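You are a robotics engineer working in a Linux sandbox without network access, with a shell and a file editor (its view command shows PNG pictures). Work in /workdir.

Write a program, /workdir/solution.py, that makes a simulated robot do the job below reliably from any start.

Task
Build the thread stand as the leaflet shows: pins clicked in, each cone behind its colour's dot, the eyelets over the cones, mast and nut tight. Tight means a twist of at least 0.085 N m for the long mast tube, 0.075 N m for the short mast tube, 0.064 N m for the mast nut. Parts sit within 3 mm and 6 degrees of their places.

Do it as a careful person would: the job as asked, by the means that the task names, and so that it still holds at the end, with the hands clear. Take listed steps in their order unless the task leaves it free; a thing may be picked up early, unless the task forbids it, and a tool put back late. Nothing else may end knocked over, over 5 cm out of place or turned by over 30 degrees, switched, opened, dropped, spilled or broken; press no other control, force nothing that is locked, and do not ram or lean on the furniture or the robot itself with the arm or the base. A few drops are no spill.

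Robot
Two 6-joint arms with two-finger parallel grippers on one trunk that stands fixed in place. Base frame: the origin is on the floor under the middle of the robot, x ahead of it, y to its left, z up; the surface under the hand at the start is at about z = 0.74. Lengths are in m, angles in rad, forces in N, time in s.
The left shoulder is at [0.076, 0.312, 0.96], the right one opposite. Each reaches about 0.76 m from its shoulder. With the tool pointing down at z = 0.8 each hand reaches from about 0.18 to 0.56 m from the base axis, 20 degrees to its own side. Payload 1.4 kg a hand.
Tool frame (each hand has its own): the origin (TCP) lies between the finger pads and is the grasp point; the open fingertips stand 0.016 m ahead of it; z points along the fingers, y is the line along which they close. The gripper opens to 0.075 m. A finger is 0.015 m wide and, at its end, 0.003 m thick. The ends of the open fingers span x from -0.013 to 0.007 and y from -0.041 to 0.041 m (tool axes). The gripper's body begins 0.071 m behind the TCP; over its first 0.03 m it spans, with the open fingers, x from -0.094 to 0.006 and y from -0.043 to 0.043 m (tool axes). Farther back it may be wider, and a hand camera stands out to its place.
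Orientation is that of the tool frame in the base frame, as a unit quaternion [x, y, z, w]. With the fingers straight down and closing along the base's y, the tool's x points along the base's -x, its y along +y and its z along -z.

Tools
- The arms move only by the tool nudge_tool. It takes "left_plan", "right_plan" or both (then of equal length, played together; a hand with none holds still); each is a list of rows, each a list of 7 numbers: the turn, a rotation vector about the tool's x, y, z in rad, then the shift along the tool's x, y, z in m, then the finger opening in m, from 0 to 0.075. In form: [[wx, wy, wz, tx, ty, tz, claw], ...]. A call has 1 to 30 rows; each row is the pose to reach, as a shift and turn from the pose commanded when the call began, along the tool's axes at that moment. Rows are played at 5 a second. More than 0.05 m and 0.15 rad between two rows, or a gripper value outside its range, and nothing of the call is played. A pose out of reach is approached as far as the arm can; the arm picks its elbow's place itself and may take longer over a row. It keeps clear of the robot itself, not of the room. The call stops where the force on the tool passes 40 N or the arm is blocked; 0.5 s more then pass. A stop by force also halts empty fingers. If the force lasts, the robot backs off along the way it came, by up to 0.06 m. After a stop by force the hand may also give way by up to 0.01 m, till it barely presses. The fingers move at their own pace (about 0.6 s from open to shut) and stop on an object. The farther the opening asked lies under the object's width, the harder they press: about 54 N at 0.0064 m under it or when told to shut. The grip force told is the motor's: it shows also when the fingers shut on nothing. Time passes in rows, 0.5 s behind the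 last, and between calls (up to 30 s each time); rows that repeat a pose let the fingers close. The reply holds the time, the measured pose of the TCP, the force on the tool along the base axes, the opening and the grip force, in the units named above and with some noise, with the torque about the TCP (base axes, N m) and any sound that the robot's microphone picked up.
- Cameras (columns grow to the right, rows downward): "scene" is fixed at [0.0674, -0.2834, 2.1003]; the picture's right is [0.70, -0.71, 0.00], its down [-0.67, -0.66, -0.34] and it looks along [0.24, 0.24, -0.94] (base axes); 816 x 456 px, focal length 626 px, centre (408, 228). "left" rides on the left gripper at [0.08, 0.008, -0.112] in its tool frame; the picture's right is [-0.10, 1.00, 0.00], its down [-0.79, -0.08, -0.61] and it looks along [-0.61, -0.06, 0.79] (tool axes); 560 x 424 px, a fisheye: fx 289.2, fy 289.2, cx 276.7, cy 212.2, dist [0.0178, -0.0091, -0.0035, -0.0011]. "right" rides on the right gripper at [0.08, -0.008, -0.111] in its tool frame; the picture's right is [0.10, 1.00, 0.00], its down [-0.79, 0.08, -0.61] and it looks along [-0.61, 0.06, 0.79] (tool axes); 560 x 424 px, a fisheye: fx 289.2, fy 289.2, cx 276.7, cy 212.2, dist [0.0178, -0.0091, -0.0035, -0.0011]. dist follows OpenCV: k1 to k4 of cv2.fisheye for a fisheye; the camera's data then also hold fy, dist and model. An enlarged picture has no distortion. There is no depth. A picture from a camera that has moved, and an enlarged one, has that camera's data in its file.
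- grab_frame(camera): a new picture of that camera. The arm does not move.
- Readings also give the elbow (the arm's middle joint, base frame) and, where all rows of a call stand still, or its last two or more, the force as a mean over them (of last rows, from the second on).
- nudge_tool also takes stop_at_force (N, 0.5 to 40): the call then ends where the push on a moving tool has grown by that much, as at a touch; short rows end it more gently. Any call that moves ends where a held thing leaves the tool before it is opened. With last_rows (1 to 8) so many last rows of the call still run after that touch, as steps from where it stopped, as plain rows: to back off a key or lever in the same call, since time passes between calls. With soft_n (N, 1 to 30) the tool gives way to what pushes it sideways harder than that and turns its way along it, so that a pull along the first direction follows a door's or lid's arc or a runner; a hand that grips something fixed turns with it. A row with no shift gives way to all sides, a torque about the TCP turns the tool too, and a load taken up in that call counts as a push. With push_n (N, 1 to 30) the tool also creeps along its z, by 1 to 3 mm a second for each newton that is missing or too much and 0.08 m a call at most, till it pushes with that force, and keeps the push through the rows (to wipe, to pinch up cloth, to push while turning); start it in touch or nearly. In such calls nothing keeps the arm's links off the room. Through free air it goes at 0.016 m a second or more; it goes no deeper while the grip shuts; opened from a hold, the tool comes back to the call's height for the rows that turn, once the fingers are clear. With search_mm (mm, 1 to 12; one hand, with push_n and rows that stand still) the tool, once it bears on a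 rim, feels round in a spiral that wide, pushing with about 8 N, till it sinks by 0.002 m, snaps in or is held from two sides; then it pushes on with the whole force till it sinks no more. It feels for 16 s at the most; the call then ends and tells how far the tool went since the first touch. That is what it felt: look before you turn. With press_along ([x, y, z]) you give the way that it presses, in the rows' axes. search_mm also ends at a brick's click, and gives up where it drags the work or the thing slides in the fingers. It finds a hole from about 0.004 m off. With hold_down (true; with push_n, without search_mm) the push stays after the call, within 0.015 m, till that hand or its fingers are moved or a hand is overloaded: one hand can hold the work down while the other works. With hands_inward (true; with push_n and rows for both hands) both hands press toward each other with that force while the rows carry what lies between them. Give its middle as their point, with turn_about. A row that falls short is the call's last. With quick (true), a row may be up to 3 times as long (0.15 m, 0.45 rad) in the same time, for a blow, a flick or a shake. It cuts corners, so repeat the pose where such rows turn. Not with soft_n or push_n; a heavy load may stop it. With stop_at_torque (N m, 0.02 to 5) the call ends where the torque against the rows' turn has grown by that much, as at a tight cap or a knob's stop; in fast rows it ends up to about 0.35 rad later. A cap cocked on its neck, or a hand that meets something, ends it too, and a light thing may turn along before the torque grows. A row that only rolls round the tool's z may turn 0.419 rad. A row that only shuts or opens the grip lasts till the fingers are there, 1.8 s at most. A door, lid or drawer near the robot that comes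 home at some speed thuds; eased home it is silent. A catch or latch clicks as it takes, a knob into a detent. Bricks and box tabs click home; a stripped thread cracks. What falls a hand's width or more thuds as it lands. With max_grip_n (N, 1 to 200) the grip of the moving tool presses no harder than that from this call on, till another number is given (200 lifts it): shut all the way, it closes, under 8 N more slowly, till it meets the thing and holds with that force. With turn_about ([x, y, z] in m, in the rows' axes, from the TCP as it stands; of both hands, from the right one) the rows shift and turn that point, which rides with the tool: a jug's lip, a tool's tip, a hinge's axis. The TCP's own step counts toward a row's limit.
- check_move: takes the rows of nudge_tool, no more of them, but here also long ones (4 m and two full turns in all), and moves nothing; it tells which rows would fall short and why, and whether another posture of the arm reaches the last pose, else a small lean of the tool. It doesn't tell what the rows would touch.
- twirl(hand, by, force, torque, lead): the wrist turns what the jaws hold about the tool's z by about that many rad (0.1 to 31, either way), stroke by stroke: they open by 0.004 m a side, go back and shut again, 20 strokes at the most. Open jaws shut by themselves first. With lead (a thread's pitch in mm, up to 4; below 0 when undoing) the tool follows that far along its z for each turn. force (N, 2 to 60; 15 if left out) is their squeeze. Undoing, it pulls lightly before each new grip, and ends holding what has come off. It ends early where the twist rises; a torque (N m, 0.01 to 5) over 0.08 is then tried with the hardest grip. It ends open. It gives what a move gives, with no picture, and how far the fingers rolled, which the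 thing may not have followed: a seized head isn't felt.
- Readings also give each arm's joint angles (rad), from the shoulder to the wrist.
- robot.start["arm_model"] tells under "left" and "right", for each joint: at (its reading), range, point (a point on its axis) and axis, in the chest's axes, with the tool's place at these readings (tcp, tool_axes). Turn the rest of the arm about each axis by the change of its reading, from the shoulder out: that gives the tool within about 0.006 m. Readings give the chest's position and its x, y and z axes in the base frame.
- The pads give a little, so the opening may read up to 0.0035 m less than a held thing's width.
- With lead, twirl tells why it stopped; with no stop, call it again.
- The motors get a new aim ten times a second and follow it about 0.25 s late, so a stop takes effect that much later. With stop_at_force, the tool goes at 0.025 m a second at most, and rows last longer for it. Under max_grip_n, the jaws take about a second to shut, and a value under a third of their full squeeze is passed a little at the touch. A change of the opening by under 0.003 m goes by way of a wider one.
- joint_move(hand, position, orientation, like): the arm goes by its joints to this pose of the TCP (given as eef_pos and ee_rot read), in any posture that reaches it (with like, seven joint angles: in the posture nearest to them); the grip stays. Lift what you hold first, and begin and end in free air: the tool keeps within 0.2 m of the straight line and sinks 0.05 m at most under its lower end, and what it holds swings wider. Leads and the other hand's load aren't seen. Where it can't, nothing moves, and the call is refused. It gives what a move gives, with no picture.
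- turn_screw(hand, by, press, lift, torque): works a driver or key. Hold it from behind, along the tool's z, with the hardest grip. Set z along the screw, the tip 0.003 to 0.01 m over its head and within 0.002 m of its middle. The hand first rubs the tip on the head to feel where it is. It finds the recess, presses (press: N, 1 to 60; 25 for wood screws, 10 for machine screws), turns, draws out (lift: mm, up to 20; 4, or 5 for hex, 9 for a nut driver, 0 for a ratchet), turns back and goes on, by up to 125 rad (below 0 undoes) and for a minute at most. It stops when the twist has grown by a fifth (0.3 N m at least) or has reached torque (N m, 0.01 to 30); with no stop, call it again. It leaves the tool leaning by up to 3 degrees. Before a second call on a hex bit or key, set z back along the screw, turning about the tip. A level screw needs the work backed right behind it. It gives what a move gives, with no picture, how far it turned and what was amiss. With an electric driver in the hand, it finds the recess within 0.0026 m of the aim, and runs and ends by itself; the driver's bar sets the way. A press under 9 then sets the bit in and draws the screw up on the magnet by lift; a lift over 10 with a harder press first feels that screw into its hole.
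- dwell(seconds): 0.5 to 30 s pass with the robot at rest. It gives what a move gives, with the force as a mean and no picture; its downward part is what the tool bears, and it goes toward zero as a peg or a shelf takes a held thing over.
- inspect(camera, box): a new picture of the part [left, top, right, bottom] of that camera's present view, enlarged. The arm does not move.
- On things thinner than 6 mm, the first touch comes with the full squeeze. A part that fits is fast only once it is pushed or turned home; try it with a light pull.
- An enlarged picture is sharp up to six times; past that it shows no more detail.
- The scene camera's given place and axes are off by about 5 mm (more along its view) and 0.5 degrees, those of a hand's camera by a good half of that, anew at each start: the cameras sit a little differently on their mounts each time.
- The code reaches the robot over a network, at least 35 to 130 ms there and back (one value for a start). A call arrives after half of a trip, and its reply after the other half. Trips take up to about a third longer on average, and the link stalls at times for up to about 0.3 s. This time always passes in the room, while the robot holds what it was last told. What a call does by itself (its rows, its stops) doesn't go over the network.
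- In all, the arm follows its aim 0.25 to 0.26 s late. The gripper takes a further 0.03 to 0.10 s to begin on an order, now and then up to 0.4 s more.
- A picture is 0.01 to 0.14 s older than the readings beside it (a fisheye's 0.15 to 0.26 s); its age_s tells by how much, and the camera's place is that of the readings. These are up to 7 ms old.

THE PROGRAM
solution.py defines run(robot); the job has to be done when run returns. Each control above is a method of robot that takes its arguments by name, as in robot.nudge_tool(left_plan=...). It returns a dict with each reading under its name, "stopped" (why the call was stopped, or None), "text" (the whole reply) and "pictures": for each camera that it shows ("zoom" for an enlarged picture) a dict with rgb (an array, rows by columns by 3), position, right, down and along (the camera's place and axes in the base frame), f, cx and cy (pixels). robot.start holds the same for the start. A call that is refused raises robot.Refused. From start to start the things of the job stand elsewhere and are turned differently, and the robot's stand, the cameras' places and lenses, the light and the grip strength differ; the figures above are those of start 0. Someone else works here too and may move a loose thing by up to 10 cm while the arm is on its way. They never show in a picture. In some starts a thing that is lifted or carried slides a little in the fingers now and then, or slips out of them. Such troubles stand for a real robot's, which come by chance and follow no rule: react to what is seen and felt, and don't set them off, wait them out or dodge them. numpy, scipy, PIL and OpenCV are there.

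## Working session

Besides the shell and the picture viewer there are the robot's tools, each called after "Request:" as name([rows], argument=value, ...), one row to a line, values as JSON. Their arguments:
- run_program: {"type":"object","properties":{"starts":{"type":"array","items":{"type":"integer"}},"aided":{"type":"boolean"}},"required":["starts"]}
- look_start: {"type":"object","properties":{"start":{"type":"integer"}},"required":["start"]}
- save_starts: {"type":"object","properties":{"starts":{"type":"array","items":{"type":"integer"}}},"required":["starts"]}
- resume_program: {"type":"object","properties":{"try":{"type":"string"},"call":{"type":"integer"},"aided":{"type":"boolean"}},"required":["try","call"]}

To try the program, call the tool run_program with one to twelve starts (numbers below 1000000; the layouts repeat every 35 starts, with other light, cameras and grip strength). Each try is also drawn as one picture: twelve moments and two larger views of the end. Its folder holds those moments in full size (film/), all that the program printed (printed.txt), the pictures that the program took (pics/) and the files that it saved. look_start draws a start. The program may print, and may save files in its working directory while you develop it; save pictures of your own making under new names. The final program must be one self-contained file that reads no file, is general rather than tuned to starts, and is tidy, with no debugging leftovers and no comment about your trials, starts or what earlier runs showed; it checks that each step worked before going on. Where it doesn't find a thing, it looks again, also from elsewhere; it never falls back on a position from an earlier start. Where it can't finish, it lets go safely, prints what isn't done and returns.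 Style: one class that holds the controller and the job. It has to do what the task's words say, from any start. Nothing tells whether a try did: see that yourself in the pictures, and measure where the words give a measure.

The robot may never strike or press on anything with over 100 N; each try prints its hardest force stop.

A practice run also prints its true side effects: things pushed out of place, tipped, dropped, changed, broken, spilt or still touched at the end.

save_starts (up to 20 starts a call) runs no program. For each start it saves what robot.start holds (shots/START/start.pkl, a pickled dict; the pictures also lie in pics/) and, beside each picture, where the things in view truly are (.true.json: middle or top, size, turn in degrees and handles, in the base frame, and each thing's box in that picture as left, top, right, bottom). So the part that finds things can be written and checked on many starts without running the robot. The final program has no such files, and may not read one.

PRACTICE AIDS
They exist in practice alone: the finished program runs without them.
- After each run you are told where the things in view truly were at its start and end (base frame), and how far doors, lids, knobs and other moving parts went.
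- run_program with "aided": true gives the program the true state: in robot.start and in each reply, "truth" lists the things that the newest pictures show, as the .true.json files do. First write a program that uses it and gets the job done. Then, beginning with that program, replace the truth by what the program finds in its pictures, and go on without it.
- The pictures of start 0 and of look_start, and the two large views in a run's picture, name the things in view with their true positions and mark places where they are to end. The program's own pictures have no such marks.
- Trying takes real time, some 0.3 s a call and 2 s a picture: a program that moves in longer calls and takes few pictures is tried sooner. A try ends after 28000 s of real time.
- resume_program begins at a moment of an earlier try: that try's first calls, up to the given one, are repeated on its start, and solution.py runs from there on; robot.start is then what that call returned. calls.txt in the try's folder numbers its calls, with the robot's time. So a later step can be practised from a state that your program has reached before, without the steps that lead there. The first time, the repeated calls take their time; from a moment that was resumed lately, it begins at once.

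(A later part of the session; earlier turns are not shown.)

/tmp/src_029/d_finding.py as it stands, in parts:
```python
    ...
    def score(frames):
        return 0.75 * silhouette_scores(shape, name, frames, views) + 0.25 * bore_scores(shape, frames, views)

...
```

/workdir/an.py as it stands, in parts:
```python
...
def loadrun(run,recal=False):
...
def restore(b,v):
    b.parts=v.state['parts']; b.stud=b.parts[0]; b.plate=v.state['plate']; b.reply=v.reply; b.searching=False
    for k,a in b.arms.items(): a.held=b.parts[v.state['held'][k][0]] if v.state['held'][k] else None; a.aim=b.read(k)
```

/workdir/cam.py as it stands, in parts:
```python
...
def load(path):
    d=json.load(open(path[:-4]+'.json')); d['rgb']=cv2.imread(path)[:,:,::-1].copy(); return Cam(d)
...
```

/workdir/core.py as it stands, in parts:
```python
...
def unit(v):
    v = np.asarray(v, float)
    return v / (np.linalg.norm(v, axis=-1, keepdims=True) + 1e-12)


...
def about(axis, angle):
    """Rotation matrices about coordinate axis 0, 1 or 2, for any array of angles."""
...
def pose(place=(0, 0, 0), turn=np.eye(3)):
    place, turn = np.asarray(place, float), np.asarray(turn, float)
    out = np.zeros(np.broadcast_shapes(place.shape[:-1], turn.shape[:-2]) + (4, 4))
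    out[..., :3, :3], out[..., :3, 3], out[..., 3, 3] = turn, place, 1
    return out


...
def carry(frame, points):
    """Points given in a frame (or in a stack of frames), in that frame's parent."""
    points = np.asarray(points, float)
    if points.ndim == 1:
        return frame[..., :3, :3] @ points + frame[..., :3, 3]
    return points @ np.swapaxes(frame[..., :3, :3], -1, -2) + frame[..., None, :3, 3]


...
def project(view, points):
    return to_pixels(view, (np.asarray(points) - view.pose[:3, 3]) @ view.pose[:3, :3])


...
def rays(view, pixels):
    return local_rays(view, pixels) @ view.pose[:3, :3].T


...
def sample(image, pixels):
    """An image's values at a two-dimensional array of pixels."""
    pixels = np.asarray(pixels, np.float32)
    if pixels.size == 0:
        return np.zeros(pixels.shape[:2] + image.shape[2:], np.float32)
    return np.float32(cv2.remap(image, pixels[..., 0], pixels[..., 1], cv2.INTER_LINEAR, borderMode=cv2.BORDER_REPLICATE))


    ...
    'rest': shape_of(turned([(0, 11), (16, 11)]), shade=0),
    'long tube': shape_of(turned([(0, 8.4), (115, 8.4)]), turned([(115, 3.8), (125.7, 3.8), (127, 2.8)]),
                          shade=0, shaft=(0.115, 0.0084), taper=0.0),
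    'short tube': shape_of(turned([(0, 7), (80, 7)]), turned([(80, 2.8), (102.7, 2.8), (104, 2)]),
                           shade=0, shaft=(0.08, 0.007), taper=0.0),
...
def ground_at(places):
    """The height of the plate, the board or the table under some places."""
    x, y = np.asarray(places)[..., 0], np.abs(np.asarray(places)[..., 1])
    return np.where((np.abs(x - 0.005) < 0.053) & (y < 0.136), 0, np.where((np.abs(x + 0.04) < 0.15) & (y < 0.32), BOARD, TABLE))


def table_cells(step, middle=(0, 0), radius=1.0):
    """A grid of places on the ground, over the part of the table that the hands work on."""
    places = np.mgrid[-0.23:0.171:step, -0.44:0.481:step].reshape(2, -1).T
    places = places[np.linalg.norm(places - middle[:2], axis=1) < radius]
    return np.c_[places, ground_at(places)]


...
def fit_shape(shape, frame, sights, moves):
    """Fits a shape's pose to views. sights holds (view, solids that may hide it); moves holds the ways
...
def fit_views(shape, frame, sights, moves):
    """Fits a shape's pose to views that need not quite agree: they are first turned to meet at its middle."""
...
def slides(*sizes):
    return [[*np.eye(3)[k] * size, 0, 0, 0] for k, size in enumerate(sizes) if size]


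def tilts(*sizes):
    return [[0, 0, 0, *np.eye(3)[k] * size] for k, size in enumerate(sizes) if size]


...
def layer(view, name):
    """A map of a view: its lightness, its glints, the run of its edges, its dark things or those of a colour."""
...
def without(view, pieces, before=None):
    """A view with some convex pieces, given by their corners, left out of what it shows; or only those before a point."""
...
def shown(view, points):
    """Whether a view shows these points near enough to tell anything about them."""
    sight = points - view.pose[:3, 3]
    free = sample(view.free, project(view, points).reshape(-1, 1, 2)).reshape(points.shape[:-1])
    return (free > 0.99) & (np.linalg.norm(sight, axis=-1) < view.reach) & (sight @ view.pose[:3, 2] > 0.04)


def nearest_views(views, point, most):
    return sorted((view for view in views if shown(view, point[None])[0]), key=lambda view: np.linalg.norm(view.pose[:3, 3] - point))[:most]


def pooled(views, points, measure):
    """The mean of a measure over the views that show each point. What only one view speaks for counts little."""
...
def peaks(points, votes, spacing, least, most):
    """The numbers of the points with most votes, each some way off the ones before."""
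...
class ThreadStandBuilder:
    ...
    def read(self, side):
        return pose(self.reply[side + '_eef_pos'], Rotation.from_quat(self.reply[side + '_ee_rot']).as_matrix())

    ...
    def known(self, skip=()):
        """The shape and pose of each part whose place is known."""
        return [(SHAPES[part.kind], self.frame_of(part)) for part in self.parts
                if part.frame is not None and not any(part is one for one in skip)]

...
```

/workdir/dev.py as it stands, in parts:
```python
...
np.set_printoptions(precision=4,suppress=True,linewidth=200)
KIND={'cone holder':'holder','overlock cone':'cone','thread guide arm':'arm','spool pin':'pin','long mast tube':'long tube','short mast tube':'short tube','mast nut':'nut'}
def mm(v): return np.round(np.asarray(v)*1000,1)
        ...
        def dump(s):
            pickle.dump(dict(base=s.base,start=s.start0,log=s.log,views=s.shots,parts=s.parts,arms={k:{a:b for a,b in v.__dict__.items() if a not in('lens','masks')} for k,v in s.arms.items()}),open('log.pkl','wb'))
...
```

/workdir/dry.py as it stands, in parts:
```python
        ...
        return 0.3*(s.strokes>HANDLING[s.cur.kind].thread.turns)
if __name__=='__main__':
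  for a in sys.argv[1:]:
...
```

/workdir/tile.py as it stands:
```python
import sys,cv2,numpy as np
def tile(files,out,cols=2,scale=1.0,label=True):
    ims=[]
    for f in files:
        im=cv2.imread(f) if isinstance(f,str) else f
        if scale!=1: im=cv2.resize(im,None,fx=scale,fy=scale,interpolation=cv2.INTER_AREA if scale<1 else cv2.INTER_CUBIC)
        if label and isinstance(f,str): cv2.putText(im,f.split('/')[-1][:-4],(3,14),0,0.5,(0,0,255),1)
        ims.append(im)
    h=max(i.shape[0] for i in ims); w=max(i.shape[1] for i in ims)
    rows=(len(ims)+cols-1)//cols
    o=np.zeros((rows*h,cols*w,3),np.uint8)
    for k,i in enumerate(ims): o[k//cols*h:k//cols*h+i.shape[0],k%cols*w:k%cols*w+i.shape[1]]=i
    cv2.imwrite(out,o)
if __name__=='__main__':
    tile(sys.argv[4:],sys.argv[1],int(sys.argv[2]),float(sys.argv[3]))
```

View /tmp/o.png

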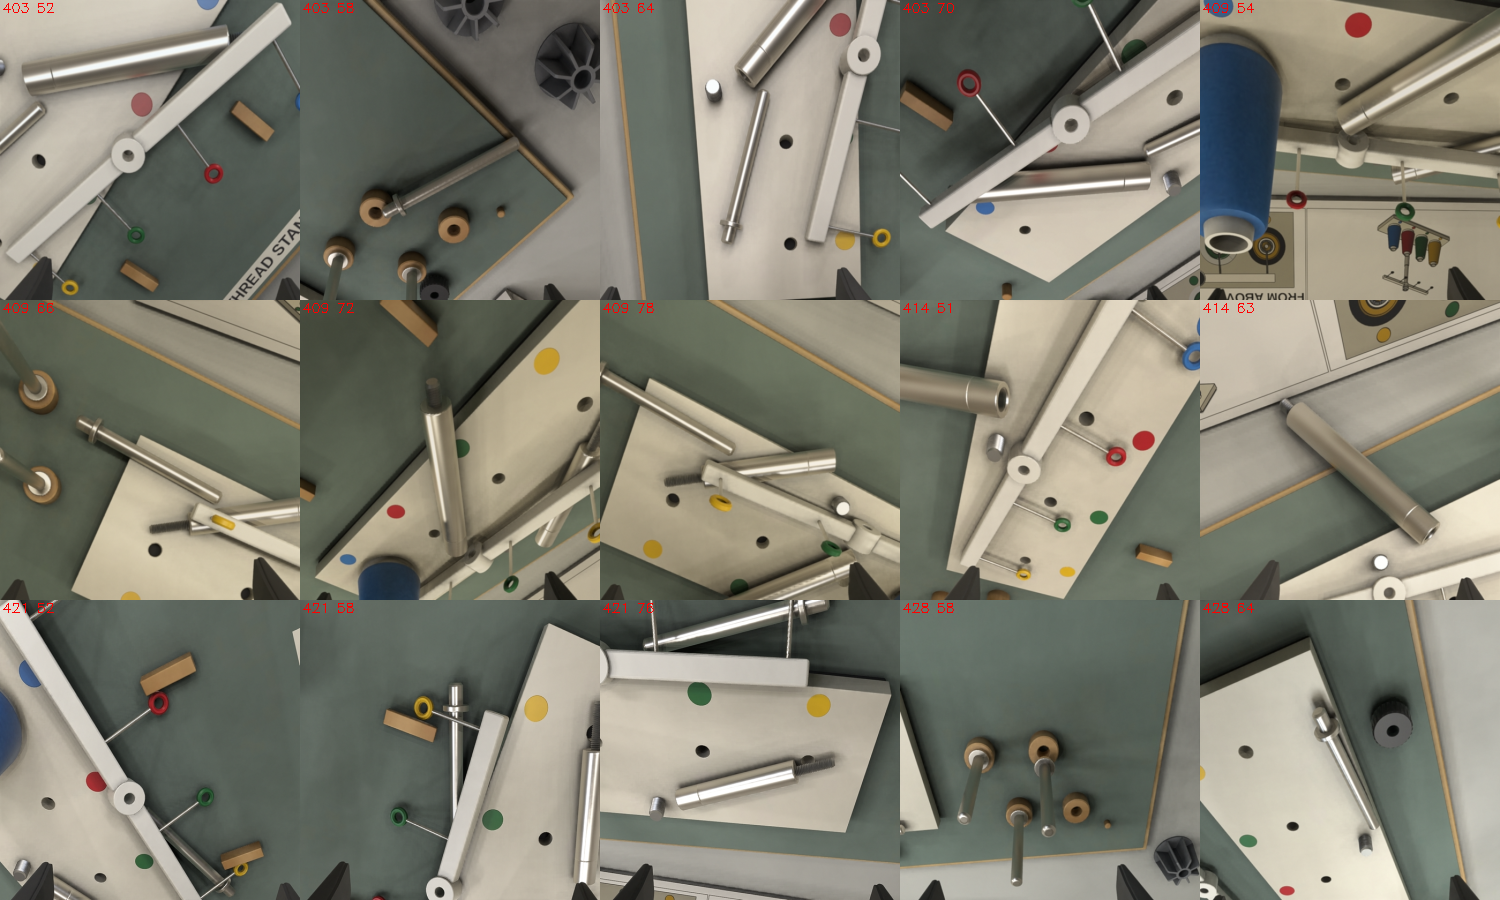

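```bash
cd /workdir; cat > g1.py <<'E'
from an import *
import re,glob,core
def posed(shape, places, axes):
    places, axes = np.broadcast_arrays(places, unit(axes))
    across = unit(np.cross([0.01, 1, 0.013], axes))
    turns = np.stack([across, np.cross(axes, across), axes], axis=-1)
    return pose(places - turns @ shape.middle, turns)
def coarse(view):
    if 'coarse' not in view.maps: view.maps['coarse']=cv2.GaussianBlur(layer(view,'grain'),(0,0),3)
    return view.maps['coarse']
def edge_axes(views, points):
    moments = np.zeros((len(points), 3, 3))
    for view in views:
        rows = shown(view, points)
        pixels = project(view, points[rows])
        grain = sample(coarse(view), pixels[:, None])[:, 0] @ [1, 1j]
        along = np.c_[-np.sin(np.angle(grain) / 2), np.cos(np.angle(grain) / 2)]
        normals = unit(np.cross(rays(view, pixels), rays(view, pixels + along))) * np.abs(grain)[:, None]
        moments[rows] += normals[:, :, None] * normals[:, None]
    return np.linalg.eigh(moments)[1][..., 0]
def shaft_scores(shape, frames, views, K=0.6):
    length=shape.shaft[0]
    heights=np.r_[np.linspace(0.004, length - 0.004, 9), -0.008,-0.02, length+0.008, length+0.02]
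    lines = carry(frames, heights[:, None] * UP)
    def sides(view, rows):
        pixels = project(view, lines[rows])
        run = pixels[:, 8] - pixels[:, 0]
        normal = unit(run[:, ::-1] * [1, -1])
        half = (shape.shaft[1] * view.f / np.linalg.norm(lines[rows] - view.pose[:3, 3], axis=2))[..., None] * normal[:, None]
        double = np.c_[normal[:, 0] ** 2 - normal[:, 1] ** 2, 2 * normal[:, 0] * normal[:, 1]][:, None]
        one, two = ((sample(layer(view, 'grain'), pixels + sign * half) * double).sum(axis=2) for sign in (1, -1))
        free = sample(view.free, pixels)
        value=(0.25 * (one + two) + 0.5 * np.minimum(one, two))
        inner = (value[:,:9] * free[:,:9]).sum(axis=1) / (free[:,:9].sum(axis=1) + 1e-6)
        outer=np.maximum(value[:,9:].reshape(-1,2,2).mean(axis=2),0).mean(axis=1)
        return np.maximum(inner-K*outer, 0), free[:,:9].mean(axis=1) * np.minimum(np.linalg.norm(run, axis=1) / 30, 1)
    return pooled(views, lines[:, 4], sides)
def improve2(shape, score, place, axis, spread, lean):
    random = np.random.default_rng(0)
    best = np.r_[place, axis]
    for size in (1, 1,0.6, 0.6,0.35, 0.2):
        tries = best + size * random.normal(size=(200, 6)) * [spread, spread, spread, lean, lean, lean]
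        tries[:,:3]+=size*4*spread*random.normal(size=(200,1))*best[3:]
        best = tries[np.argsort(score(posed(shape, tries[:, :3], tries[:, 3:])))[-6:]].mean(axis=0)
    frame = posed(shape, best[:3], best[3:])
    return Record(frame=frame, score=score(frame[None])[0])
def find_fallen(kind,views,cells,known,most):
    shape=SHAPES[kind]; views=[without(v,known) for v in views]
    levels=[cells+h*UP for h in shape.shaft[1]+np.arange(0,0.06,0.008)]
    frames=[posed(shape,p,edge_axes(views,p)) for p in levels]
    votes=np.concatenate([shaft_scores(shape,f,views) for f in frames]); frames=np.vstack(frames); points=np.vstack(levels)
    out=[]
    for k in peaks(points,votes,0.025,0.1,most):
        near=nearest_views(views,points[k],8)
        one=improve2(shape,lambda f:shaft_scores(shape,f,near),points[k],frames[k,:3,2],0.002,0.05); one.vote=votes[k]; out.append(one)
    return sorted(out,key=lambda o:-o.score)
def case(run):
    b,V,L=loadrun(run); txt=open(f'runs/{run}/out.txt').read()
    a,e=map(int,re.findall(r'SURVEY \w+ view (\d+)',txt)); views=V[a:e]; restore(b,V[a])
    lt=[t for t in b.robot.start['truth'] if t['name']=='long mast tube']; O=np.array([lt[0]['centre'][0]-0.045,lt[0]['centre'][1]+0.18,0.769])
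    lost=[Record(kind=m[0],c=np.array(m[1].split(),float)/1000,tilt=int(m[2]),k=int(m[3])) for m in re.findall(r'LOST ([a-z ]+) \[(.*?)\] (\d+) \S+ view (\d+)',txt)]
    for one,nxt in zip(lost,[l.k for l in lost[1:]]+[len(V)]): one.views=V[one.k:nxt]
    return b,V,views,lost
if __name__=='__main__':
  for run in sys.argv[1:]:
    b,V,views,lost=case(run); known=[carry(frame, piece) for shape, frame in b.known() for piece in shape.pieces]
    for kind in ('pin','long tube','short tube'):
        t0=time.time(); s='%s %s %s'%(run[-3:],kind,[l.tilt for l in lost if l.kind==kind]); done=[]
        for one in find_fallen(kind,views,table_cells(0.005),known,12):
            m=carry(one.frame,SHAPES[kind].middle)
            if any(np.linalg.norm(m-d)<0.025 for d in done): continue
            done.append(m); l=min(lost,key=lambda l:np.linalg.norm(l.c-m)); d=np.linalg.norm(l.c-m)
            if len(done)<7: s+=' | %.2f/%.2f t%d %s'%(one.score,one.vote,np.arccos(one.frame[2,2])/DEG,('%s%d e%d'%('TRUE' if l.kind==kind else l.kind[:5],l.tilt,d*1000)) if d<0.04 else 'F%s'%np.rint(m*1000).astype(int))
        print(re.sub(r' +',' ',s),'%.0fs'%(time.time()-t0),flush=True)
E
(python g1.py 030_start400 030_start403 030_start409 > /tmp/o1.txt 2>&1 &  python g1.py 030_start414 030_start421 030_start428 > /tmp/o2.txt 2>&1; wait); cat /tmp/o1.txt /tmp/o2.txt
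```

```text
400 pin [0, 0] | 0.74/0.65 t89 F[-184 1 -16] | 0.69/0.59 t90 F[ 5 143 -5] | 0.68/0.53 t85 F[ 150 -172 -17] | 0.67/0.59 t84 F[-48 -84 -1] | 0.66/0.49 t97 F[ 59 319 -21] | 0.64/0.53 t10 F[ 162 -229 22] 13s
400 long tube [0] | 0.74/0.59 t89 F[-173 13 -17] | 0.58/0.45 t89 F[ 157 -106 -18] | 0.56/0.46 t15 F[ 144 -227 32] | 0.56/0.45 t91 F[-53 62 -5] | 0.54/0.41 t98 F[-178 -220 -17] | 0.54/0.50 t94 F[-169 -191 22] 11s
400 short tube [0] | 0.83/0.70 t86 F[-173 6 -14] | 0.74/0.55 t93 F[-50 -99 -4] | 0.74/0.61 t84 F[-49 -73 -4] | 0.68/0.48 t85 F[-97 65 13] | 0.64/0.64 t19 F[ 169 -230 28] | 0.61/0.50 t5 F[ 140 -226 39] 8s
403 pin [98, 92] | 0.83/0.70 t95 F[-58 -63 22] | 0.81/0.66 t91 F[ 8 -137 0] | 0.76/0.59 t94 F[166 -79 -20] | 0.76/0.73 t92 long 90 e14 | 0.76/0.73 t94 F[ 8 139 -4] | 0.70/0.64 t88 F[-184 1 -15] 10s
403 long tube [90] | 0.79/0.59 t97 F[-173 0 -14] | 0.71/0.61 t92 F[163 -63 -20] | 0.67/0.61 t93 TRUE90 e28 | 0.62/0.45 t78 F[23 31 59] | 0.55/0.49 t87 cone95 e23 | 0.55/0.48 t93 TRUE90 e35 8s
403 short tube [0] | 0.76/0.70 t95 cone95 e26 | 0.75/0.56 t87 F[-174 14 -14] | 0.72/0.64 t92 long 90 e34 | 0.70/0.64 t82 long 90 e31 | 0.66/0.59 t101 pin98 e12 | 0.66/0.53 t86 pin92 e15 8s
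409 pin [0, 90] | 0.82/0.73 t88 long 90 e2 | 0.73/0.56 t88 F[ 165 -172 -18] | 0.72/0.65 t90 F[-185 -1 -17] | 0.71/0.65 t83 F[-48 79 -4] | 0.69/0.61 t89 F[ 5 -137 -3] | 0.69/0.59 t90 F[-49 -38 -1] 12s
409 long tube [90] | 0.75/0.51 t86 F[-175 -1 -17] | 0.65/0.48 t88 F[ 167 -185 -21] | 0.64/0.47 t84 F[-54 -60 -5] | 0.60/0.53 t93 short90 e27 | 0.59/0.51 t85 TRUE90 e4 | 0.59/0.50 t75 arm83 e31 11s
409 short tube [90] | 0.79/0.70 t87 F[-176 -12 -16] | 0.72/0.54 t91 F[-52 -98 -4] | 0.72/0.63 t92 F[23 18 14] | 0.67/0.58 t84 long 90 e10 | 0.64/0.62 t83 F[-49 75 -4] | 0.64/0.61 t94 F[-50 101 -4] 11s
414 pin [0, 15] | 0.82/0.75 t89 F[ 6 137 -3] | 0.81/0.75 t87 F[36 61 6] | 0.77/0.65 t87 F[-192 265 -19] | 0.75/0.66 t88 F[-185 1 -17] | 0.75/0.71 t87 F[ 14 -55 6] | 0.69/0.51 t82 F[ 60 67 -11] 13s
414 long tube [107] | 0.74/0.58 t87 F[-174 0 -17] | 0.62/0.50 t135 F[-202 40 43] | 0.62/0.51 t95 F[38 57 12] | 0.58/0.43 t81 F[57 64 -9] | 0.55/0.44 t88 F[159 110 -18] | 0.53/0.44 t100 F[ 20 142 -11] 9s
414 short tube [0] | 0.80/0.69 t88 F[-175 -12 -16] | 0.75/0.67 t93 F[35 70 2] | 0.68/0.64 t89 F[ 18 -38 7] | 0.67/0.59 t149 F[ 162 -224 4] | 0.64/0.52 t92 F[-52 97 -4] | 0.64/0.63 t93 F[ 16 139 -8] 9s
421 pin [92, 0] | 0.85/0.78 t87 F[-47 -79 8] | 0.80/0.77 t88 short90 e2 | 0.78/0.61 t94 F[ 7 -136 -6] | 0.75/0.60 t85 F[-185 -3 -20] | 0.74/0.69 t91 F[ 6 142 -8] | 0.72/0.63 t88 F[-189 121 -27] 10s
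421 long tube [0] | 0.80/0.58 t96 F[-176 3 -14] | 0.74/0.70 t88 short90 e15 | 0.60/0.51 t94 F[-48 -65 3] | 0.59/0.49 t98 F[-193 115 -18] | 0.57/0.52 t94 F[-193 142 -20] | 0.53/0.44 t89 F[158 -95 -25] 9s
421 short tube [90] | 0.82/0.70 t83 F[-175 4 -15] | 0.77/0.50 t93 F[-48 -89 7] | 0.77/0.71 t91 TRUE90 e18 | 0.71/0.57 t85 pin92 e36 | 0.70/0.57 t87 TRUE90 e38 | 0.67/0.62 t92 F[-191 141 -25] 10s
428 pin [0, 92] | 0.88/0.82 t92 F[-96 -57 2] | 0.84/0.79 t91 F[-96 60 3] | 0.76/0.74 t91 F[ 5 141 -7] | 0.75/0.67 t88 F[-184 0 -15] | 0.73/0.66 t89 TRUE92 e14 | 0.67/0.59 t88 cone95 e19 10s
428 long tube [0] | 0.76/0.72 t85 F[-174 11 -12] | 0.61/0.45 t92 F[-97 46 4] | 0.58/0.44 t89 pin92 e12 | 0.56/0.51 t88 F[-95 -57 0] | 0.54/0.44 t101 F[-53 75 -1] | 0.53/0.48 t92 arm0 e36 11s
428 short tube [0] | 0.80/0.61 t91 F[-96 -64 1] | 0.78/0.72 t89 F[-94 41 4] | 0.78/0.53 t91 F[-173 12 -15] | 0.74/0.64 t85 pin92 e15 | 0.65/0.50 t87 F[-49 -75 -3] | 0.64/0.61 t81 cone95 e16 11s
```

```bash
cd /workdir; python - <<'E'
s=open('g1.py').read()
s=s.replace("def find_fallen(kind,views,cells,known,most):","def find_fallen(kind,views,cells,known,most,old):")
s=s.replace("votes=np.concatenate([shaft_scores(shape,f,views) for f in frames])","votes=np.concatenate([shaft_scores(shape,f,views)-shaft_scores(shape,f,old) for f in frames])")
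s=s.replace("one.vote=votes[k]; out.append(one)","""one.vote=votes[k]; out.append(one)
        one.old=improve2(shape,lambda f:shaft_scores(shape,f,nearest_views(old,points[k],8)),carry(one.frame,shape.middle),one.frame[:3,2],0.0005,0.01).score
        fits=[fit_shape(shape,F,[(v,[]) for v in near[:5]],slides(0.001,0.001,0.001)+tilts(0.02,0.02,0.02)+[[*0.007*F[:3,2],0,0,0]]) for F in (one.frame,posed(shape,carry(one.frame,np.array([0,0,shape.shaft[0]-shape.middle[2]])),-one.frame[:3,2]))]
        one.share=[f.share for f in fits]; one.frame=max(fits,key=lambda f:f.share).frame; one.score-=one.old""")
s=s.replace("known,12)","known,8,[v for v in V[:V.index(views[0])] if v.whole][:28])")
s=s.replace("' | %.2f/%.2f t%d %s'%(one.score,one.vote,","' | %.2f/%.2f s%.2f,%.2f t%d %s'%(one.score,one.vote,*one.share,").replace("len(done)<7","len(done)<5")
s=s.replace("V[:V.index(views[0])]","V[:[v is views[0] for v in V].index(True)]")
open('g1.py','w').write(s)
E
(python g1.py 030_start400 030_start403 030_start409 > /tmp/o1.txt 2>&1 &  python g1.py 030_start414 030_start421 030_start428 > /tmp/o2.txt 2>&1; wait); cat /tmp/o1.txt /tmp/o2.txt
```

```text
400 pin [0, 0] | 0.49/0.41 s0.41,0.44 t178 short0 e9 | 0.47/0.40 s0.40,0.41 t114 F[-160 -222 45] | 0.47/0.42 s0.67,0.64 t47 F[-104 -30 -10] | 0.45/0.35 s0.39,0.38 t77 F[ 31 123 53] 25s
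400 long tube [0] | 0.49/0.48 s0.41,0.43 t130 F[-173 -199 2] | 0.45/0.34 s0.53,0.50 t1 short0 e12 | 0.44/0.31 s0.40,0.36 t100 F[-166 -211 34] | 0.42/0.28 s0.73,0.61 t126 F[-94 69 11] 25s
400 short tube [0] | 0.58/0.46 s0.72,0.65 t2 TRUE0 e1 | 0.37/0.42 s0.46,0.55 t100 F[-173 -182 11] | 0.37/0.35 s0.65,0.58 t128 F[-75 85 -3] | 0.35/0.30 s0.06,0.06 t45 F[ -70 -242 46] 24s
403 pin [98, 92] | 0.74/0.73 s0.62,0.63 t89 long 90 e18 | 0.66/0.55 s0.66,0.64 t94 F[-59 -66 25] | 0.66/0.62 s0.63,0.56 t86 cone95 e25 | 0.62/0.55 s0.59,0.63 t94 TRUE92 e2 27s
403 long tube [90] | 0.64/0.61 s0.61,0.59 t90 TRUE90 e13 | 0.55/0.49 s0.35,0.36 t90 cone95 e31 | 0.49/0.45 s0.33,0.35 t97 F[ 112 -213 -3] | 0.48/0.42 s0.34,0.33 t56 cone95 e29 22s
403 short tube [0] | 0.75/0.69 s0.43,0.41 t95 cone95 e22 | 0.67/0.61 s0.35,0.35 t87 cone95 e25 | 0.66/0.64 s0.48,0.51 t96 long 90 e13 | 0.64/0.53 s0.45,0.46 t95 pin92 e16 23s
409 pin [0, 90] | 0.81/0.72 s0.68,0.66 t86 long 90 e2 | 0.65/0.53 s0.32,0.49 t89 short90 e23 | 0.47/0.42 s0.47,0.48 t113 TRUE90 e7 | 0.46/0.47 s0.61,0.63 t90 TRUE90 e21 25s
409 long tube [90] | 0.57/0.50 s0.51,0.50 t85 TRUE90 e3 | 0.56/0.51 s0.44,0.44 t88 short90 e11 | 0.47/0.42 s0.44,0.48 t88 F[11 13 49] | 0.46/0.41 s0.44,0.43 t86 F[-5 28 63] 22s
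409 short tube [90] | 0.69/0.45 s0.39,0.43 t94 long 90 e13 | 0.66/0.59 s0.50,0.49 t93 F[27 18 11] | 0.46/0.38 s0.31,0.28 t105 F[ -5 -21 64] | 0.46/0.39 s0.42,0.41 t64 F[11 27 49] 22s
414 pin [0, 15] | 0.75/0.75 s0.65,0.64 t90 F[38 58 -2] | 0.72/0.70 s0.64,0.63 t89 F[ 13 -53 2] | 0.58/0.50 s0.27,0.32 t72 long 107 e15 | 0.56/0.41 s0.49,0.45 t86 F[ 73 203 2] 28s
414 long tube [107] | 0.53/0.43 s0.47,0.47 t42 F[-206 35 50] | 0.50/0.43 s0.54,0.56 t89 F[46 43 0] | 0.49/0.37 s0.46,0.47 t93 F[ 19 -53 2] | 0.46/0.41 s0.49,0.47 t107 TRUE107 e6 26s
414 short tube [0] | 0.71/0.63 s0.46,0.52 t86 F[33 45 -1] | 0.66/0.62 s0.54,0.53 t90 F[ 18 -39 9] | 0.53/0.46 s0.45,0.35 t109 long 107 e17 | 0.44/0.39 s0.33,0.36 t60 F[136 139 11] 23s
421 pin [92, 0] | 0.76/0.62 s0.62,0.63 t91 short90 e5 | 0.69/0.58 s0.57,0.53 t85 short90 e26 | 0.58/0.63 s0.71,0.73 t90 F[-47 -77 6] | 0.43/0.46 s0.37,0.36 t92 F[ 112 -273 -20] 27s
421 long tube [0] | 0.68/0.66 s0.44,0.47 t92 short90 e15 | 0.54/0.48 s0.38,0.39 t97 short90 e22 | 0.47/0.39 s0.37,0.34 t79 F[ 4 -4 71] | 0.39/0.39 s0.58,0.57 t91 F[-45 -64 -1] 24s
421 short tube [90] | 0.77/0.48 s0.59,0.58 t85 TRUE90 e23 | 0.64/0.57 s0.51,0.54 t88 TRUE90 e28 | 0.48/0.53 s0.66,0.67 t89 F[-48 -66 5] | 0.48/0.46 s0.39,0.40 t89 F[ -6 -143 -1] 23s
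428 pin [0, 92] | 0.60/0.55 s0.34,0.29 t64 cone95 e20 | 0.53/0.46 s0.35,0.34 t164 short0 e30 | 0.53/0.42 s0.27,0.29 t94 cone95 e31 | 0.52/0.53 s0.71,0.66 t87 TRUE92 e6 26s
428 long tube [0] | 0.46/0.42 s0.31,0.31 t96 cone95 e29 | 0.45/0.33 s0.39,0.39 t10 short0 e39 | 0.42/0.33 s0.31,0.27 t118 F[ -41 -218 35] | 0.37/0.39 s0.36,0.39 t88 pin92 e13 20s
428 short tube [0] | 0.57/0.52 s0.37,0.35 t84 cone95 e17 | 0.54/0.50 s0.43,0.44 t103 cone95 e19 | 0.51/0.41 s0.64,0.55 t0 TRUE0 e5 | 0.50/0.43 s0.44,0.42 t88 pin92 e14 21s
```

```bash
cd /workdir; cat > /tmp/tp.py <<'E'
from g1 import *
out={}
for run in sys.argv[2:]:
    b,V,views,lost=case(run); out[run]=[]
    for l in lost:
        sh=SHAPES[l.kind]; zs=[v for v in l.views if not v.whole]; ws=[v for v in l.views if v.whole]
        if not zs: zs=nearest_views(views,l.c,3)
        t=l.tilt*DEG; c=l.c+[0.002,0,0]; si=[(v,[]) for v in zs]
        if l.kind=='arm':
            Fs=[pose(c,about(2,h)@about(1,t)@about(2,s-h))@pose(-sh.middle) for h in (np.arange(0,360,20)*DEG if t else [0]) for s in np.arange(-24,25,8)*DEG]
        else: Fs=[posed(sh,c,np.array([np.sin(t)*np.cos(h),np.sin(t)*np.sin(h),np.cos(t)])) for h in (np.arange(0,360,8)*DEG if 5<l.tilt<175 else [0])]
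        mv=slides(0.002,0.002,0.002)+tilts(0.04,0.04,0.05*(l.kind=='arm' or l.tilt>30))
        fits=sorted((fit_shape(sh,F,si[:2],mv) for F in Fs),key=lambda f:-f.share)
        fits=[fit_views(sh,f.frame,si,mv) for f in fits[:4]]; f=max(fits,key=lambda f:f.share); out[run].append(f.frame)
        print(run[-3:],l.kind,l.tilt,mm(carry(f.frame,sh.middle)-l.c),f.frame[:3,2].round(2),round(f.share,2),flush=True)
pickle.dump(out,open(sys.argv[1],'wb'))
E
export PYTHONPATH=$PYTHONPATH:/workdir; (python /tmp/tp.py /tmp/tp1.pkl 030_start400 030_start403 030_start409 > /tmp/o1.txt 2>&1 &  python /tmp/tp.py /tmp/tp2.pkl 030_start414 030_start421 030_start428 > /tmp/o2.txt 2>&1; wait); cat /tmp/o1.txt /tmp/o2.txt
```

```text
Traceback (most recent call last):
  File "/tmp/tp.py", line 4, in <module>
    b,V,views,lost=case(run); out[run]=[]
                   ^^^^
NameError: name 'case' is not defined. Did you mean: 'False'?
Traceback (most recent call last):
  File "/tmp/tp.py", line 4, in <module>
    b,V,views,lost=case(run); out[run]=[]
                   ^^^^
NameError: name 'case' is not defined. Did you mean: 'False'?
```

```bash
cd /workdir; rm -f /tmp/g1.py; export PYTHONPATH=$PYTHONPATH:/workdir; (python /tmp/tp.py /tmp/tp1.pkl 030_start400 030_start403 030_start409 > /tmp/o1.txt 2>&1 &  python /tmp/tp.py /tmp/tp2.pkl 030_start414 030_start421 030_start428 > /tmp/o2.txt 2>&1; wait); cat /tmp/o1.txt /tmp/o2.txt
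```

```text
400 cone 0 [2.3 0.4 0.7] [0.01 0.   1.  ] 0.66
400 pin 0 [ 1.1 -0.2  2. ] [0.02 0.   1.  ] 0.53
400 pin 0 [ 1.5 -0.2  0.2] [0.02 0.   1.  ] 0.54
400 long tube 0 [ 2.1  0.  -1. ] [0.01 0.   1.  ] 0.58
400 short tube 0 [ 2.3 -1.3 -1.6] [ 0.01 -0.    1.  ] 0.58
400 nut 180 [-0.  -1.1  0.1] [-0.01 -0.02 -1.  ] 0.58
403 cone 95 [ 0.4 -0.1  0.2] [ 0.09  0.99 -0.09] 0.62
403 arm 10 [ 0.1 -0.2  2.2] [-0.09  0.11  0.99] 0.55
403 pin 98 [ 0.1  0.7 -1.6] [ 0.41  0.9  -0.15] 0.68
403 pin 92 [0.1 1.1 0.5] [-0.31 -0.95 -0.04] 0.75
403 long tube 90 [ 2.2 -2.8 -2.7] [-0.7  -0.71 -0.01] 0.61
403 short tube 0 [ 1.7  0.4 -0.1] [0.01 0.   1.  ] 0.54
403 nut 0 [-0.4 -0.8 -1. ] [0.01 0.02 1.  ] 0.78
409 cone 0 [1.3 0.3 0.3] [ 0.01 -0.    1.  ] 0.62
409 arm 83 [ 0.4 -0.3 -0.1] [0.99 0.03 0.1 ] 0.5
409 pin 0 [1.8 0.7 0.1] [ 0.01 -0.    1.  ] 0.54
409 pin 90 [ 2.4  0.9 -1.2] [-0.04 -1.   -0.  ] 0.64
409 long tube 90 [ 2.6 -0.3 -2.6] [-0.75  0.66  0.01] 0.62
409 short tube 90 [ 1.4 -0.6 -0.5] [-0.54  0.84  0.  ] 0.43
409 nut 0 [ 0.5  0.2 -2.3] [-0.06  0.03  1.  ] 0.51
414 cone 0 [ 2.2 -2.5  3.7] [0.01 0.   1.  ] 0.62
414 arm 0 [ 0.5 -0.3  0.4] [ 0.03 -0.    1.  ] 0.59
414 pin 0 [-0.3  0.3  0.9] [0.02 0.   1.  ] 0.54
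414 pin 15 [ 0.   2.4 -2.8] [ 0.02 -0.26  0.97] 0.67
414 long tube 107 [0.7 0.5 1.7] [ 0.88  0.36 -0.3 ] 0.54
414 short tube 0 [ 3.  -1.4 -0.7] [0.01 0.   1.  ] 0.56
421 cone 0 [ 2.3 -0.1  1. ] [0.01 0.   1.  ] 0.71
421 arm 26 [-0.1  0.2 -0.5] [-0.47 -0.02  0.88] 0.63
421 pin 92 [ 0.6  0.2 -0.5] [ 0.33 -0.94 -0.03] 0.64
421 pin 0 [ 0.9  0.2 -2. ] [0.02 0.   1.  ] 0.61
421 long tube 0 [ 3.3  0.3 -1.2] [0.01 0.   1.  ] 0.57
421 short tube 90 [0.9 0.8 0.9] [-0.39  0.92  0.01] 0.59
428 cone 95 [ 0.5 -1.3  1. ] [-0.04 -0.99 -0.09] 0.67
428 arm 0 [-0.   0.5  2.1] [0.06 0.   1.  ] 0.68
428 pin 0 [1.5 0.4 1.4] [0.02 0.   1.  ] 0.58
428 pin 92 [ 1.5 -0.3 -1.3] [ 0.04 -1.   -0.04] 0.74
428 long tube 0 [ 1.9 -0.2 -0.7] [0.02 0.   1.  ] 0.55
428 short tube 0 [ 0.7  0.3 -0.2] [0.01 0.   1.  ] 0.46
428 nut 0 [ 1.2  1.3 -1.8] [-0.04 -0.03  1.  ] 0.59
```

```bash
cd /workdir; cat > g1.py <<'E'
from an import *
import re,glob,core
TP={**pickle.load(open('/tmp/tp1.pkl','rb')),**pickle.load(open('/tmp/tp2.pkl','rb'))}
def posed(shape, places, axes):
    places, axes = np.broadcast_arrays(places, unit(axes))
    across = unit(np.cross([0.01, 1, 0.013], axes))
    turns = np.stack([across, np.cross(axes, across), axes], axis=-1)
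    return pose(places - turns @ shape.middle, turns)
TH=float(sys.argv[1]) if __name__=='__main__' else 0.03
def lay(view,name):
    if name not in view.maps:
        light = np.log(cv2.GaussianBlur(np.float32(view.rgb), (0, 0), 0.7) + 12)
        down, right = np.gradient(light, axis=(0, 1))
        moments = np.stack([right ** 2 - down ** 2, 2 * right * down, right ** 2 + down ** 2], axis=2).mean(axis=3)
        moments = cv2.GaussianBlur(moments, (0, 0), 0.8)
        value = np.float32(moments[..., :2] / (moments[..., 2:] + TH ** 2))
        view.maps['crisp']=value; view.maps['coarse']=cv2.GaussianBlur(value,(0,0),3)
    return view.maps[name]
def edge_axes(views, points):
    moments = np.zeros((len(points), 3, 3))
    for view in views:
        rows = shown(view, points)
        pixels = project(view, points[rows])
        grain = sample(lay(view,'coarse'), pixels[:, None])[:, 0] @ [1, 1j]
        along = np.c_[-np.sin(np.angle(grain) / 2), np.cos(np.angle(grain) / 2)]
        normals = unit(np.cross(rays(view, pixels), rays(view, pixels + along))) * np.abs(grain)[:, None]
        moments[rows] += normals[:, :, None] * normals[:, None]
    return np.linalg.eigh(moments)[1][..., 0]
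def shaft_scores(shape, frames, views, K=0.6):
    length=shape.shaft[0]
    heights=np.r_[np.linspace(0.004, length - 0.004, 9), -0.008,-0.02, length+0.008, length+0.02]
    lines = carry(frames, heights[:, None] * UP)
    def sides(view, rows):
        pixels = project(view, lines[rows])
        run = pixels[:, 8] - pixels[:, 0]
        normal = unit(run[:, ::-1] * [1, -1])
        half = (shape.shaft[1] * view.f / np.linalg.norm(lines[rows] - view.pose[:3, 3], axis=2))[..., None] * normal[:, None]
        double = np.c_[normal[:, 0] ** 2 - normal[:, 1] ** 2, 2 * normal[:, 0] * normal[:, 1]][:, None]
        one, two = ((sample(lay(view, 'crisp'), pixels + sign * half) * double).sum(axis=2) for sign in (1, -1))
        free = sample(view.free, pixels)
        value=(0.25 * (one + two) + 0.5 * np.minimum(one, two))
        inner = (value[:,:9] * free[:,:9]).sum(axis=1) / (free[:,:9].sum(axis=1) + 1)
        outer=np.maximum(value[:,9:].reshape(-1,2,2).mean(axis=2),0).mean(axis=1)
        return np.maximum(inner-K*outer, 0), free[:,:9].mean(axis=1) * np.minimum(np.linalg.norm(run, axis=1) / 30, 1)
    ends=lines[:,[0,8]]; gap=(ends[...,2]-ground_at(ends)).min(axis=1)
    lowest=np.minimum(gap,lines[:,4,2]-ground_at(lines[:,4]))
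    return pooled(views, lines[:, 4], sides)*np.clip(1.6-(lowest-shape.shaft[1])/0.015,0,1)*np.clip(2+(lowest-shape.shaft[1])/0.004,0,1)
def improve2(shape, score, place, axis, spread, lean):
    random = np.random.default_rng(0)
    best = np.r_[place, axis]
    for size in (1, 1,0.6, 0.6,0.35, 0.2):
        tries = best + size * random.normal(size=(200, 6)) * [spread, spread, spread, lean, lean, lean]
        tries[:,:3]+=size*4*spread*random.normal(size=(200,1))*best[3:]
        best = tries[np.argsort(score(posed(shape, tries[:, :3], tries[:, 3:])))[-6:]].mean(axis=0)
    frame = posed(shape, best[:3], best[3:])
    return Record(frame=frame, score=score(frame[None])[0])
def find_fallen(kind,views,cells,known,most,old):
    shape=SHAPES[kind]; views=[without(v,known) for v in views]
    levels=[cells+h*UP for h in shape.shaft[1]+np.arange(0,0.06,0.008)]
    frames=[posed(shape,p,edge_axes(views,p)) for p in levels]
    votes=np.concatenate([shaft_scores(shape,f,views)-shaft_scores(shape,f,old) for f in frames]); frames=np.vstack(frames); points=np.vstack(levels)
    out=[]
    for k in peaks(points,votes,0.025,0.1,most):
        near=nearest_views(views,points[k],8)
        one=improve2(shape,lambda f:shaft_scores(shape,f,near),points[k],frames[k,:3,2],0.002,0.05); one.vote=votes[k]; out.append(one)
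        one.old=improve2(shape,lambda f:shaft_scores(shape,f,nearest_views(old,points[k],8)),carry(one.frame,shape.middle),one.frame[:3,2],0.0005,0.01).score
        one.score-=one.old
    return sorted(out,key=lambda o:-o.score)
def case(run):
    b,V,L=loadrun(run); txt=open(f'runs/{run}/out.txt').read()
    a,e=map(int,re.findall(r'SURVEY \w+ view (\d+)',txt)); views=V[a:e]; restore(b,V[a])
    lost=[Record(kind=m[0],c=np.array(m[1].split(),float)/1000,tilt=int(m[2]),k=int(m[3])) for m in re.findall(r'LOST ([a-z ]+) \[(.*?)\] (\d+) \S+ view (\d+)',txt)]
    for one,nxt,F in zip(lost,[l.k for l in lost[1:]]+[len(V)],TP[run]): one.views=V[one.k:nxt]; one.frame=F
    return b,[v for v in V[:a] if v.whole][:28],views,lost
if __name__=='__main__':
  for run in sys.argv[2:]:
    b,old,views,lost=case('030_start'+run)
    for l in lost:
        if not hasattr(SHAPES[l.kind],'shaft') or (l.tilt<5 and l.c[2]-SHAPES[l.kind].middle[2]<-0.012): continue
        kind=l.kind; known=[carry(frame, piece) for shape, frame in b.known()+[(SHAPES[o.kind],o.frame) for o in lost if o is not l] for piece in shape.pieces]
        t0=time.time(); s='%s %s %s'%(run[-3:],kind,l.tilt); done=[]
        for one in find_fallen(kind,views,table_cells(0.005,l.c,0.2),known,8,old):
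            m=carry(one.frame,SHAPES[kind].middle)
            if any(np.linalg.norm(m-d)<0.025 for d in done): continue
            done.append(m); d=np.linalg.norm(l.c-m)
            if len(done)<5: s+=' | %.2f/%.2f t%d %s'%(one.score,one.vote,np.arccos(one.frame[2,2])/DEG,('TRUE e%d a%d'%(d*1000,np.arccos(abs(one.frame[:3,2]@l.frame[:3,2]))/DEG)) if d<0.04 else 'F%s'%np.rint(m*1000).astype(int))
        print(re.sub(r' +',' ',s),'%.0fs'%(time.time()-t0),flush=True)
E
(python g1.py 0.025 400 403 409 414 421 428 > /tmp/o1.txt 2>&1 &  python g1.py 0.05 400 403 409 414 421 428 > /tmp/o2.txt 2>&1; wait); cat /tmp/o1.txt; echo; cat /tmp/o2.txt
```

```text
400 long tube 0 | 0.25/0.15 t79 F[ -38 -114 9] | 0.25/0.17 t19 F[ -36 -113 61] | 0.23/0.18 t90 F[ 2 -143 -10] | 0.14/0.15 t113 F[-87 24 8] 9s
403 pin 98 | 0.49/0.50 t96 TRUE e11 a3 | 0.42/0.27 t114 TRUE e24 a19 | 0.34/0.25 t106 F[-22 323 0] | 0.30/0.24 t158 F[ 19 321 31] 10s
403 pin 92 | 0.49/0.46 t92 TRUE e5 a4 | 0.36/0.26 t91 F[-35 53 4] | 0.34/0.30 t132 F[-13 22 32] | 0.30/0.30 t94 F[ 8 -138 -2] 9s
403 long tube 90 | 0.51/0.46 t89 TRUE e10 a1 | 0.48/0.34 t130 F[-14 15 46] | 0.43/0.35 t52 F[ 108 -181 13] | 0.36/0.31 t87 F[-45 42 10] 9s
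409 pin 90 | 0.54/0.45 t92 F[25 41 9] | 0.42/0.40 t86 TRUE e22 a4 | 0.34/0.38 t87 TRUE e19 a4 | 0.28/0.27 t98 F[ 25 -40 11] 10s
409 long tube 90 | 0.46/0.29 t94 TRUE e14 a7 | 0.33/0.29 t7 F[ -24 -107 68] | 0.25/0.31 t89 F[25 42 10] | 0.25/0.19 t47 F[-44 -35 57] 10s
409 short tube 90 | 0.48/0.20 t87 TRUE e36 a29 | 0.35/0.26 t6 F[ -27 -100 57] | 0.27/0.21 t67 F[-33 22 23] | 0.25/0.19 t91 F[-87 66 -13] 9s
414 pin 15 | 0.49/0.31 t88 F[27 63 3] | 0.38/0.21 t85 F[ 74 200 -3] | 0.37/0.35 t86 F[ 34 323 -18] | 0.34/0.24 t139 F[14 75 33] 9s
414 long tube 107 | 0.26/0.22 t120 TRUE e12 a16 | 0.25/0.22 t91 F[45 50 10] | 0.23/0.20 t111 F[31 71 32] | 0.21/0.21 t90 F[ 122 -200 -22] 8s
421 pin 92 | 0.50/0.43 t89 F[ 7 61 2] | 0.35/0.28 t93 F[ 9 -138 -6] | 0.31/0.29 t43 F[21 16 35] | 0.22/0.39 t81 TRUE e13 a10 11s
421 short tube 90 | 0.60/0.56 t86 TRUE e20 a6 | 0.34/0.25 t59 TRUE e36 a38 | 0.28/0.29 t88 F[46 29 5] | 0.21/0.27 t90 F[-175 25 -13] 9s
428 pin 0 | 0.25/0.16 t43 F[ 2 146 26] | 0.25/0.28 t90 F[47 46 2] | 0.19/0.21 t84 F[ 49 321 -22] | 0.18/0.18 t117 F[177 163 -6] 8s
428 pin 92 | 0.38/0.32 t88 TRUE e15 a4 | 0.27/0.18 t101 TRUE e17 a9 | 0.25/0.15 t43 F[ 2 146 26] | 0.18/0.18 t117 F[177 163 -6] 8s

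400 long tube 0 | 0.21/0.13 t13 F[ -32 -104 64] | 0.21/0.16 t112 F[-89 80 12] | 0.20/0.14 t61 F[-94 31 15] | 0.17/0.17 t56 F[-97 -73 19] 10s
403 pin 98 | 0.40/0.39 t96 TRUE e11 a3 | 0.28/0.18 t114 TRUE e25 a18 | 0.27/0.17 t97 F[-26 322 -12] | 0.23/0.12 t157 F[ 21 321 24] 10s
403 pin 92 | 0.41/0.39 t91 TRUE e5 a3 | 0.32/0.26 t118 F[-48 45 23] | 0.28/0.21 t132 F[-14 21 32] | 0.26/0.16 t28 F[-14 -3 50] 9s
403 long tube 90 | 0.41/0.28 t130 F[-14 15 46] | 0.35/0.33 t89 TRUE e7 a0 | 0.34/0.20 t87 F[-45 42 11] | 0.33/0.27 t116 F[-38 -17 37] 9s
409 pin 90 | 0.45/0.35 t92 F[25 41 9] | 0.35/0.26 t62 TRUE e4 a29 | 0.34/0.24 t87 TRUE e30 a3 | 0.24/0.24 t96 F[ 26 -41 11] 10s
409 long tube 90 | 0.36/0.19 t88 TRUE e2 a1 | 0.30/0.28 t7 F[ -24 -106 66] | 0.22/0.22 t90 F[-176 1 -13] | 0.21/0.16 t49 F[-41 -36 55] 11s
409 short tube 90 | 0.31/0.17 t90 TRUE e27 a26 | 0.31/0.21 t5 F[ -27 -101 58] | 0.23/0.14 t71 F[-20 14 19] | 0.18/0.16 t96 F[-104 64 -12] 9s
414 pin 15 | 0.39/0.23 t89 F[28 63 2] | 0.36/0.31 t84 F[ 3 325 -20] | 0.25/0.22 t91 F[ 2 140 -6] | 0.23/0.15 t136 F[14 78 33] 8s
414 long tube 107 | 0.24/0.15 t107 TRUE e3 a0 | 0.20/0.15 t98 F[ 4 142 -6] | 0.14/0.15 t107 F[ 2 -71 28] | 0.13/0.13 t123 TRUE e36 a31 5s
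421 pin 92 | 0.29/0.27 t91 F[ 8 60 2] | 0.26/0.29 t72 TRUE e24 a26 | 0.26/0.23 t93 F[-188 -4 -13] | 0.25/0.23 t42 F[22 17 34] 12s
421 short tube 90 | 0.48/0.43 t89 TRUE e22 a5 | 0.36/0.18 t74 TRUE e18 a19 | 0.27/0.24 t89 F[-175 27 -14] | 0.21/0.20 t89 F[48 20 4] 9s
428 pin 0 | 0.18/0.11 t45 F[ 3 145 26] | 0.15/0.13 t83 F[ 51 321 -22] | 0.13/0.17 t91 F[46 44 3] | 0.07/0.13 t93 F[ -1 141 -3] 9s
428 pin 92 | 0.33/0.23 t88 TRUE e15 a3 | 0.14/0.11 t65 TRUE e32 a36 | 0.08/0.13 t93 F[ -1 141 -3] | 0.07/0.13 t147 F[-115 92 19] 9s
```

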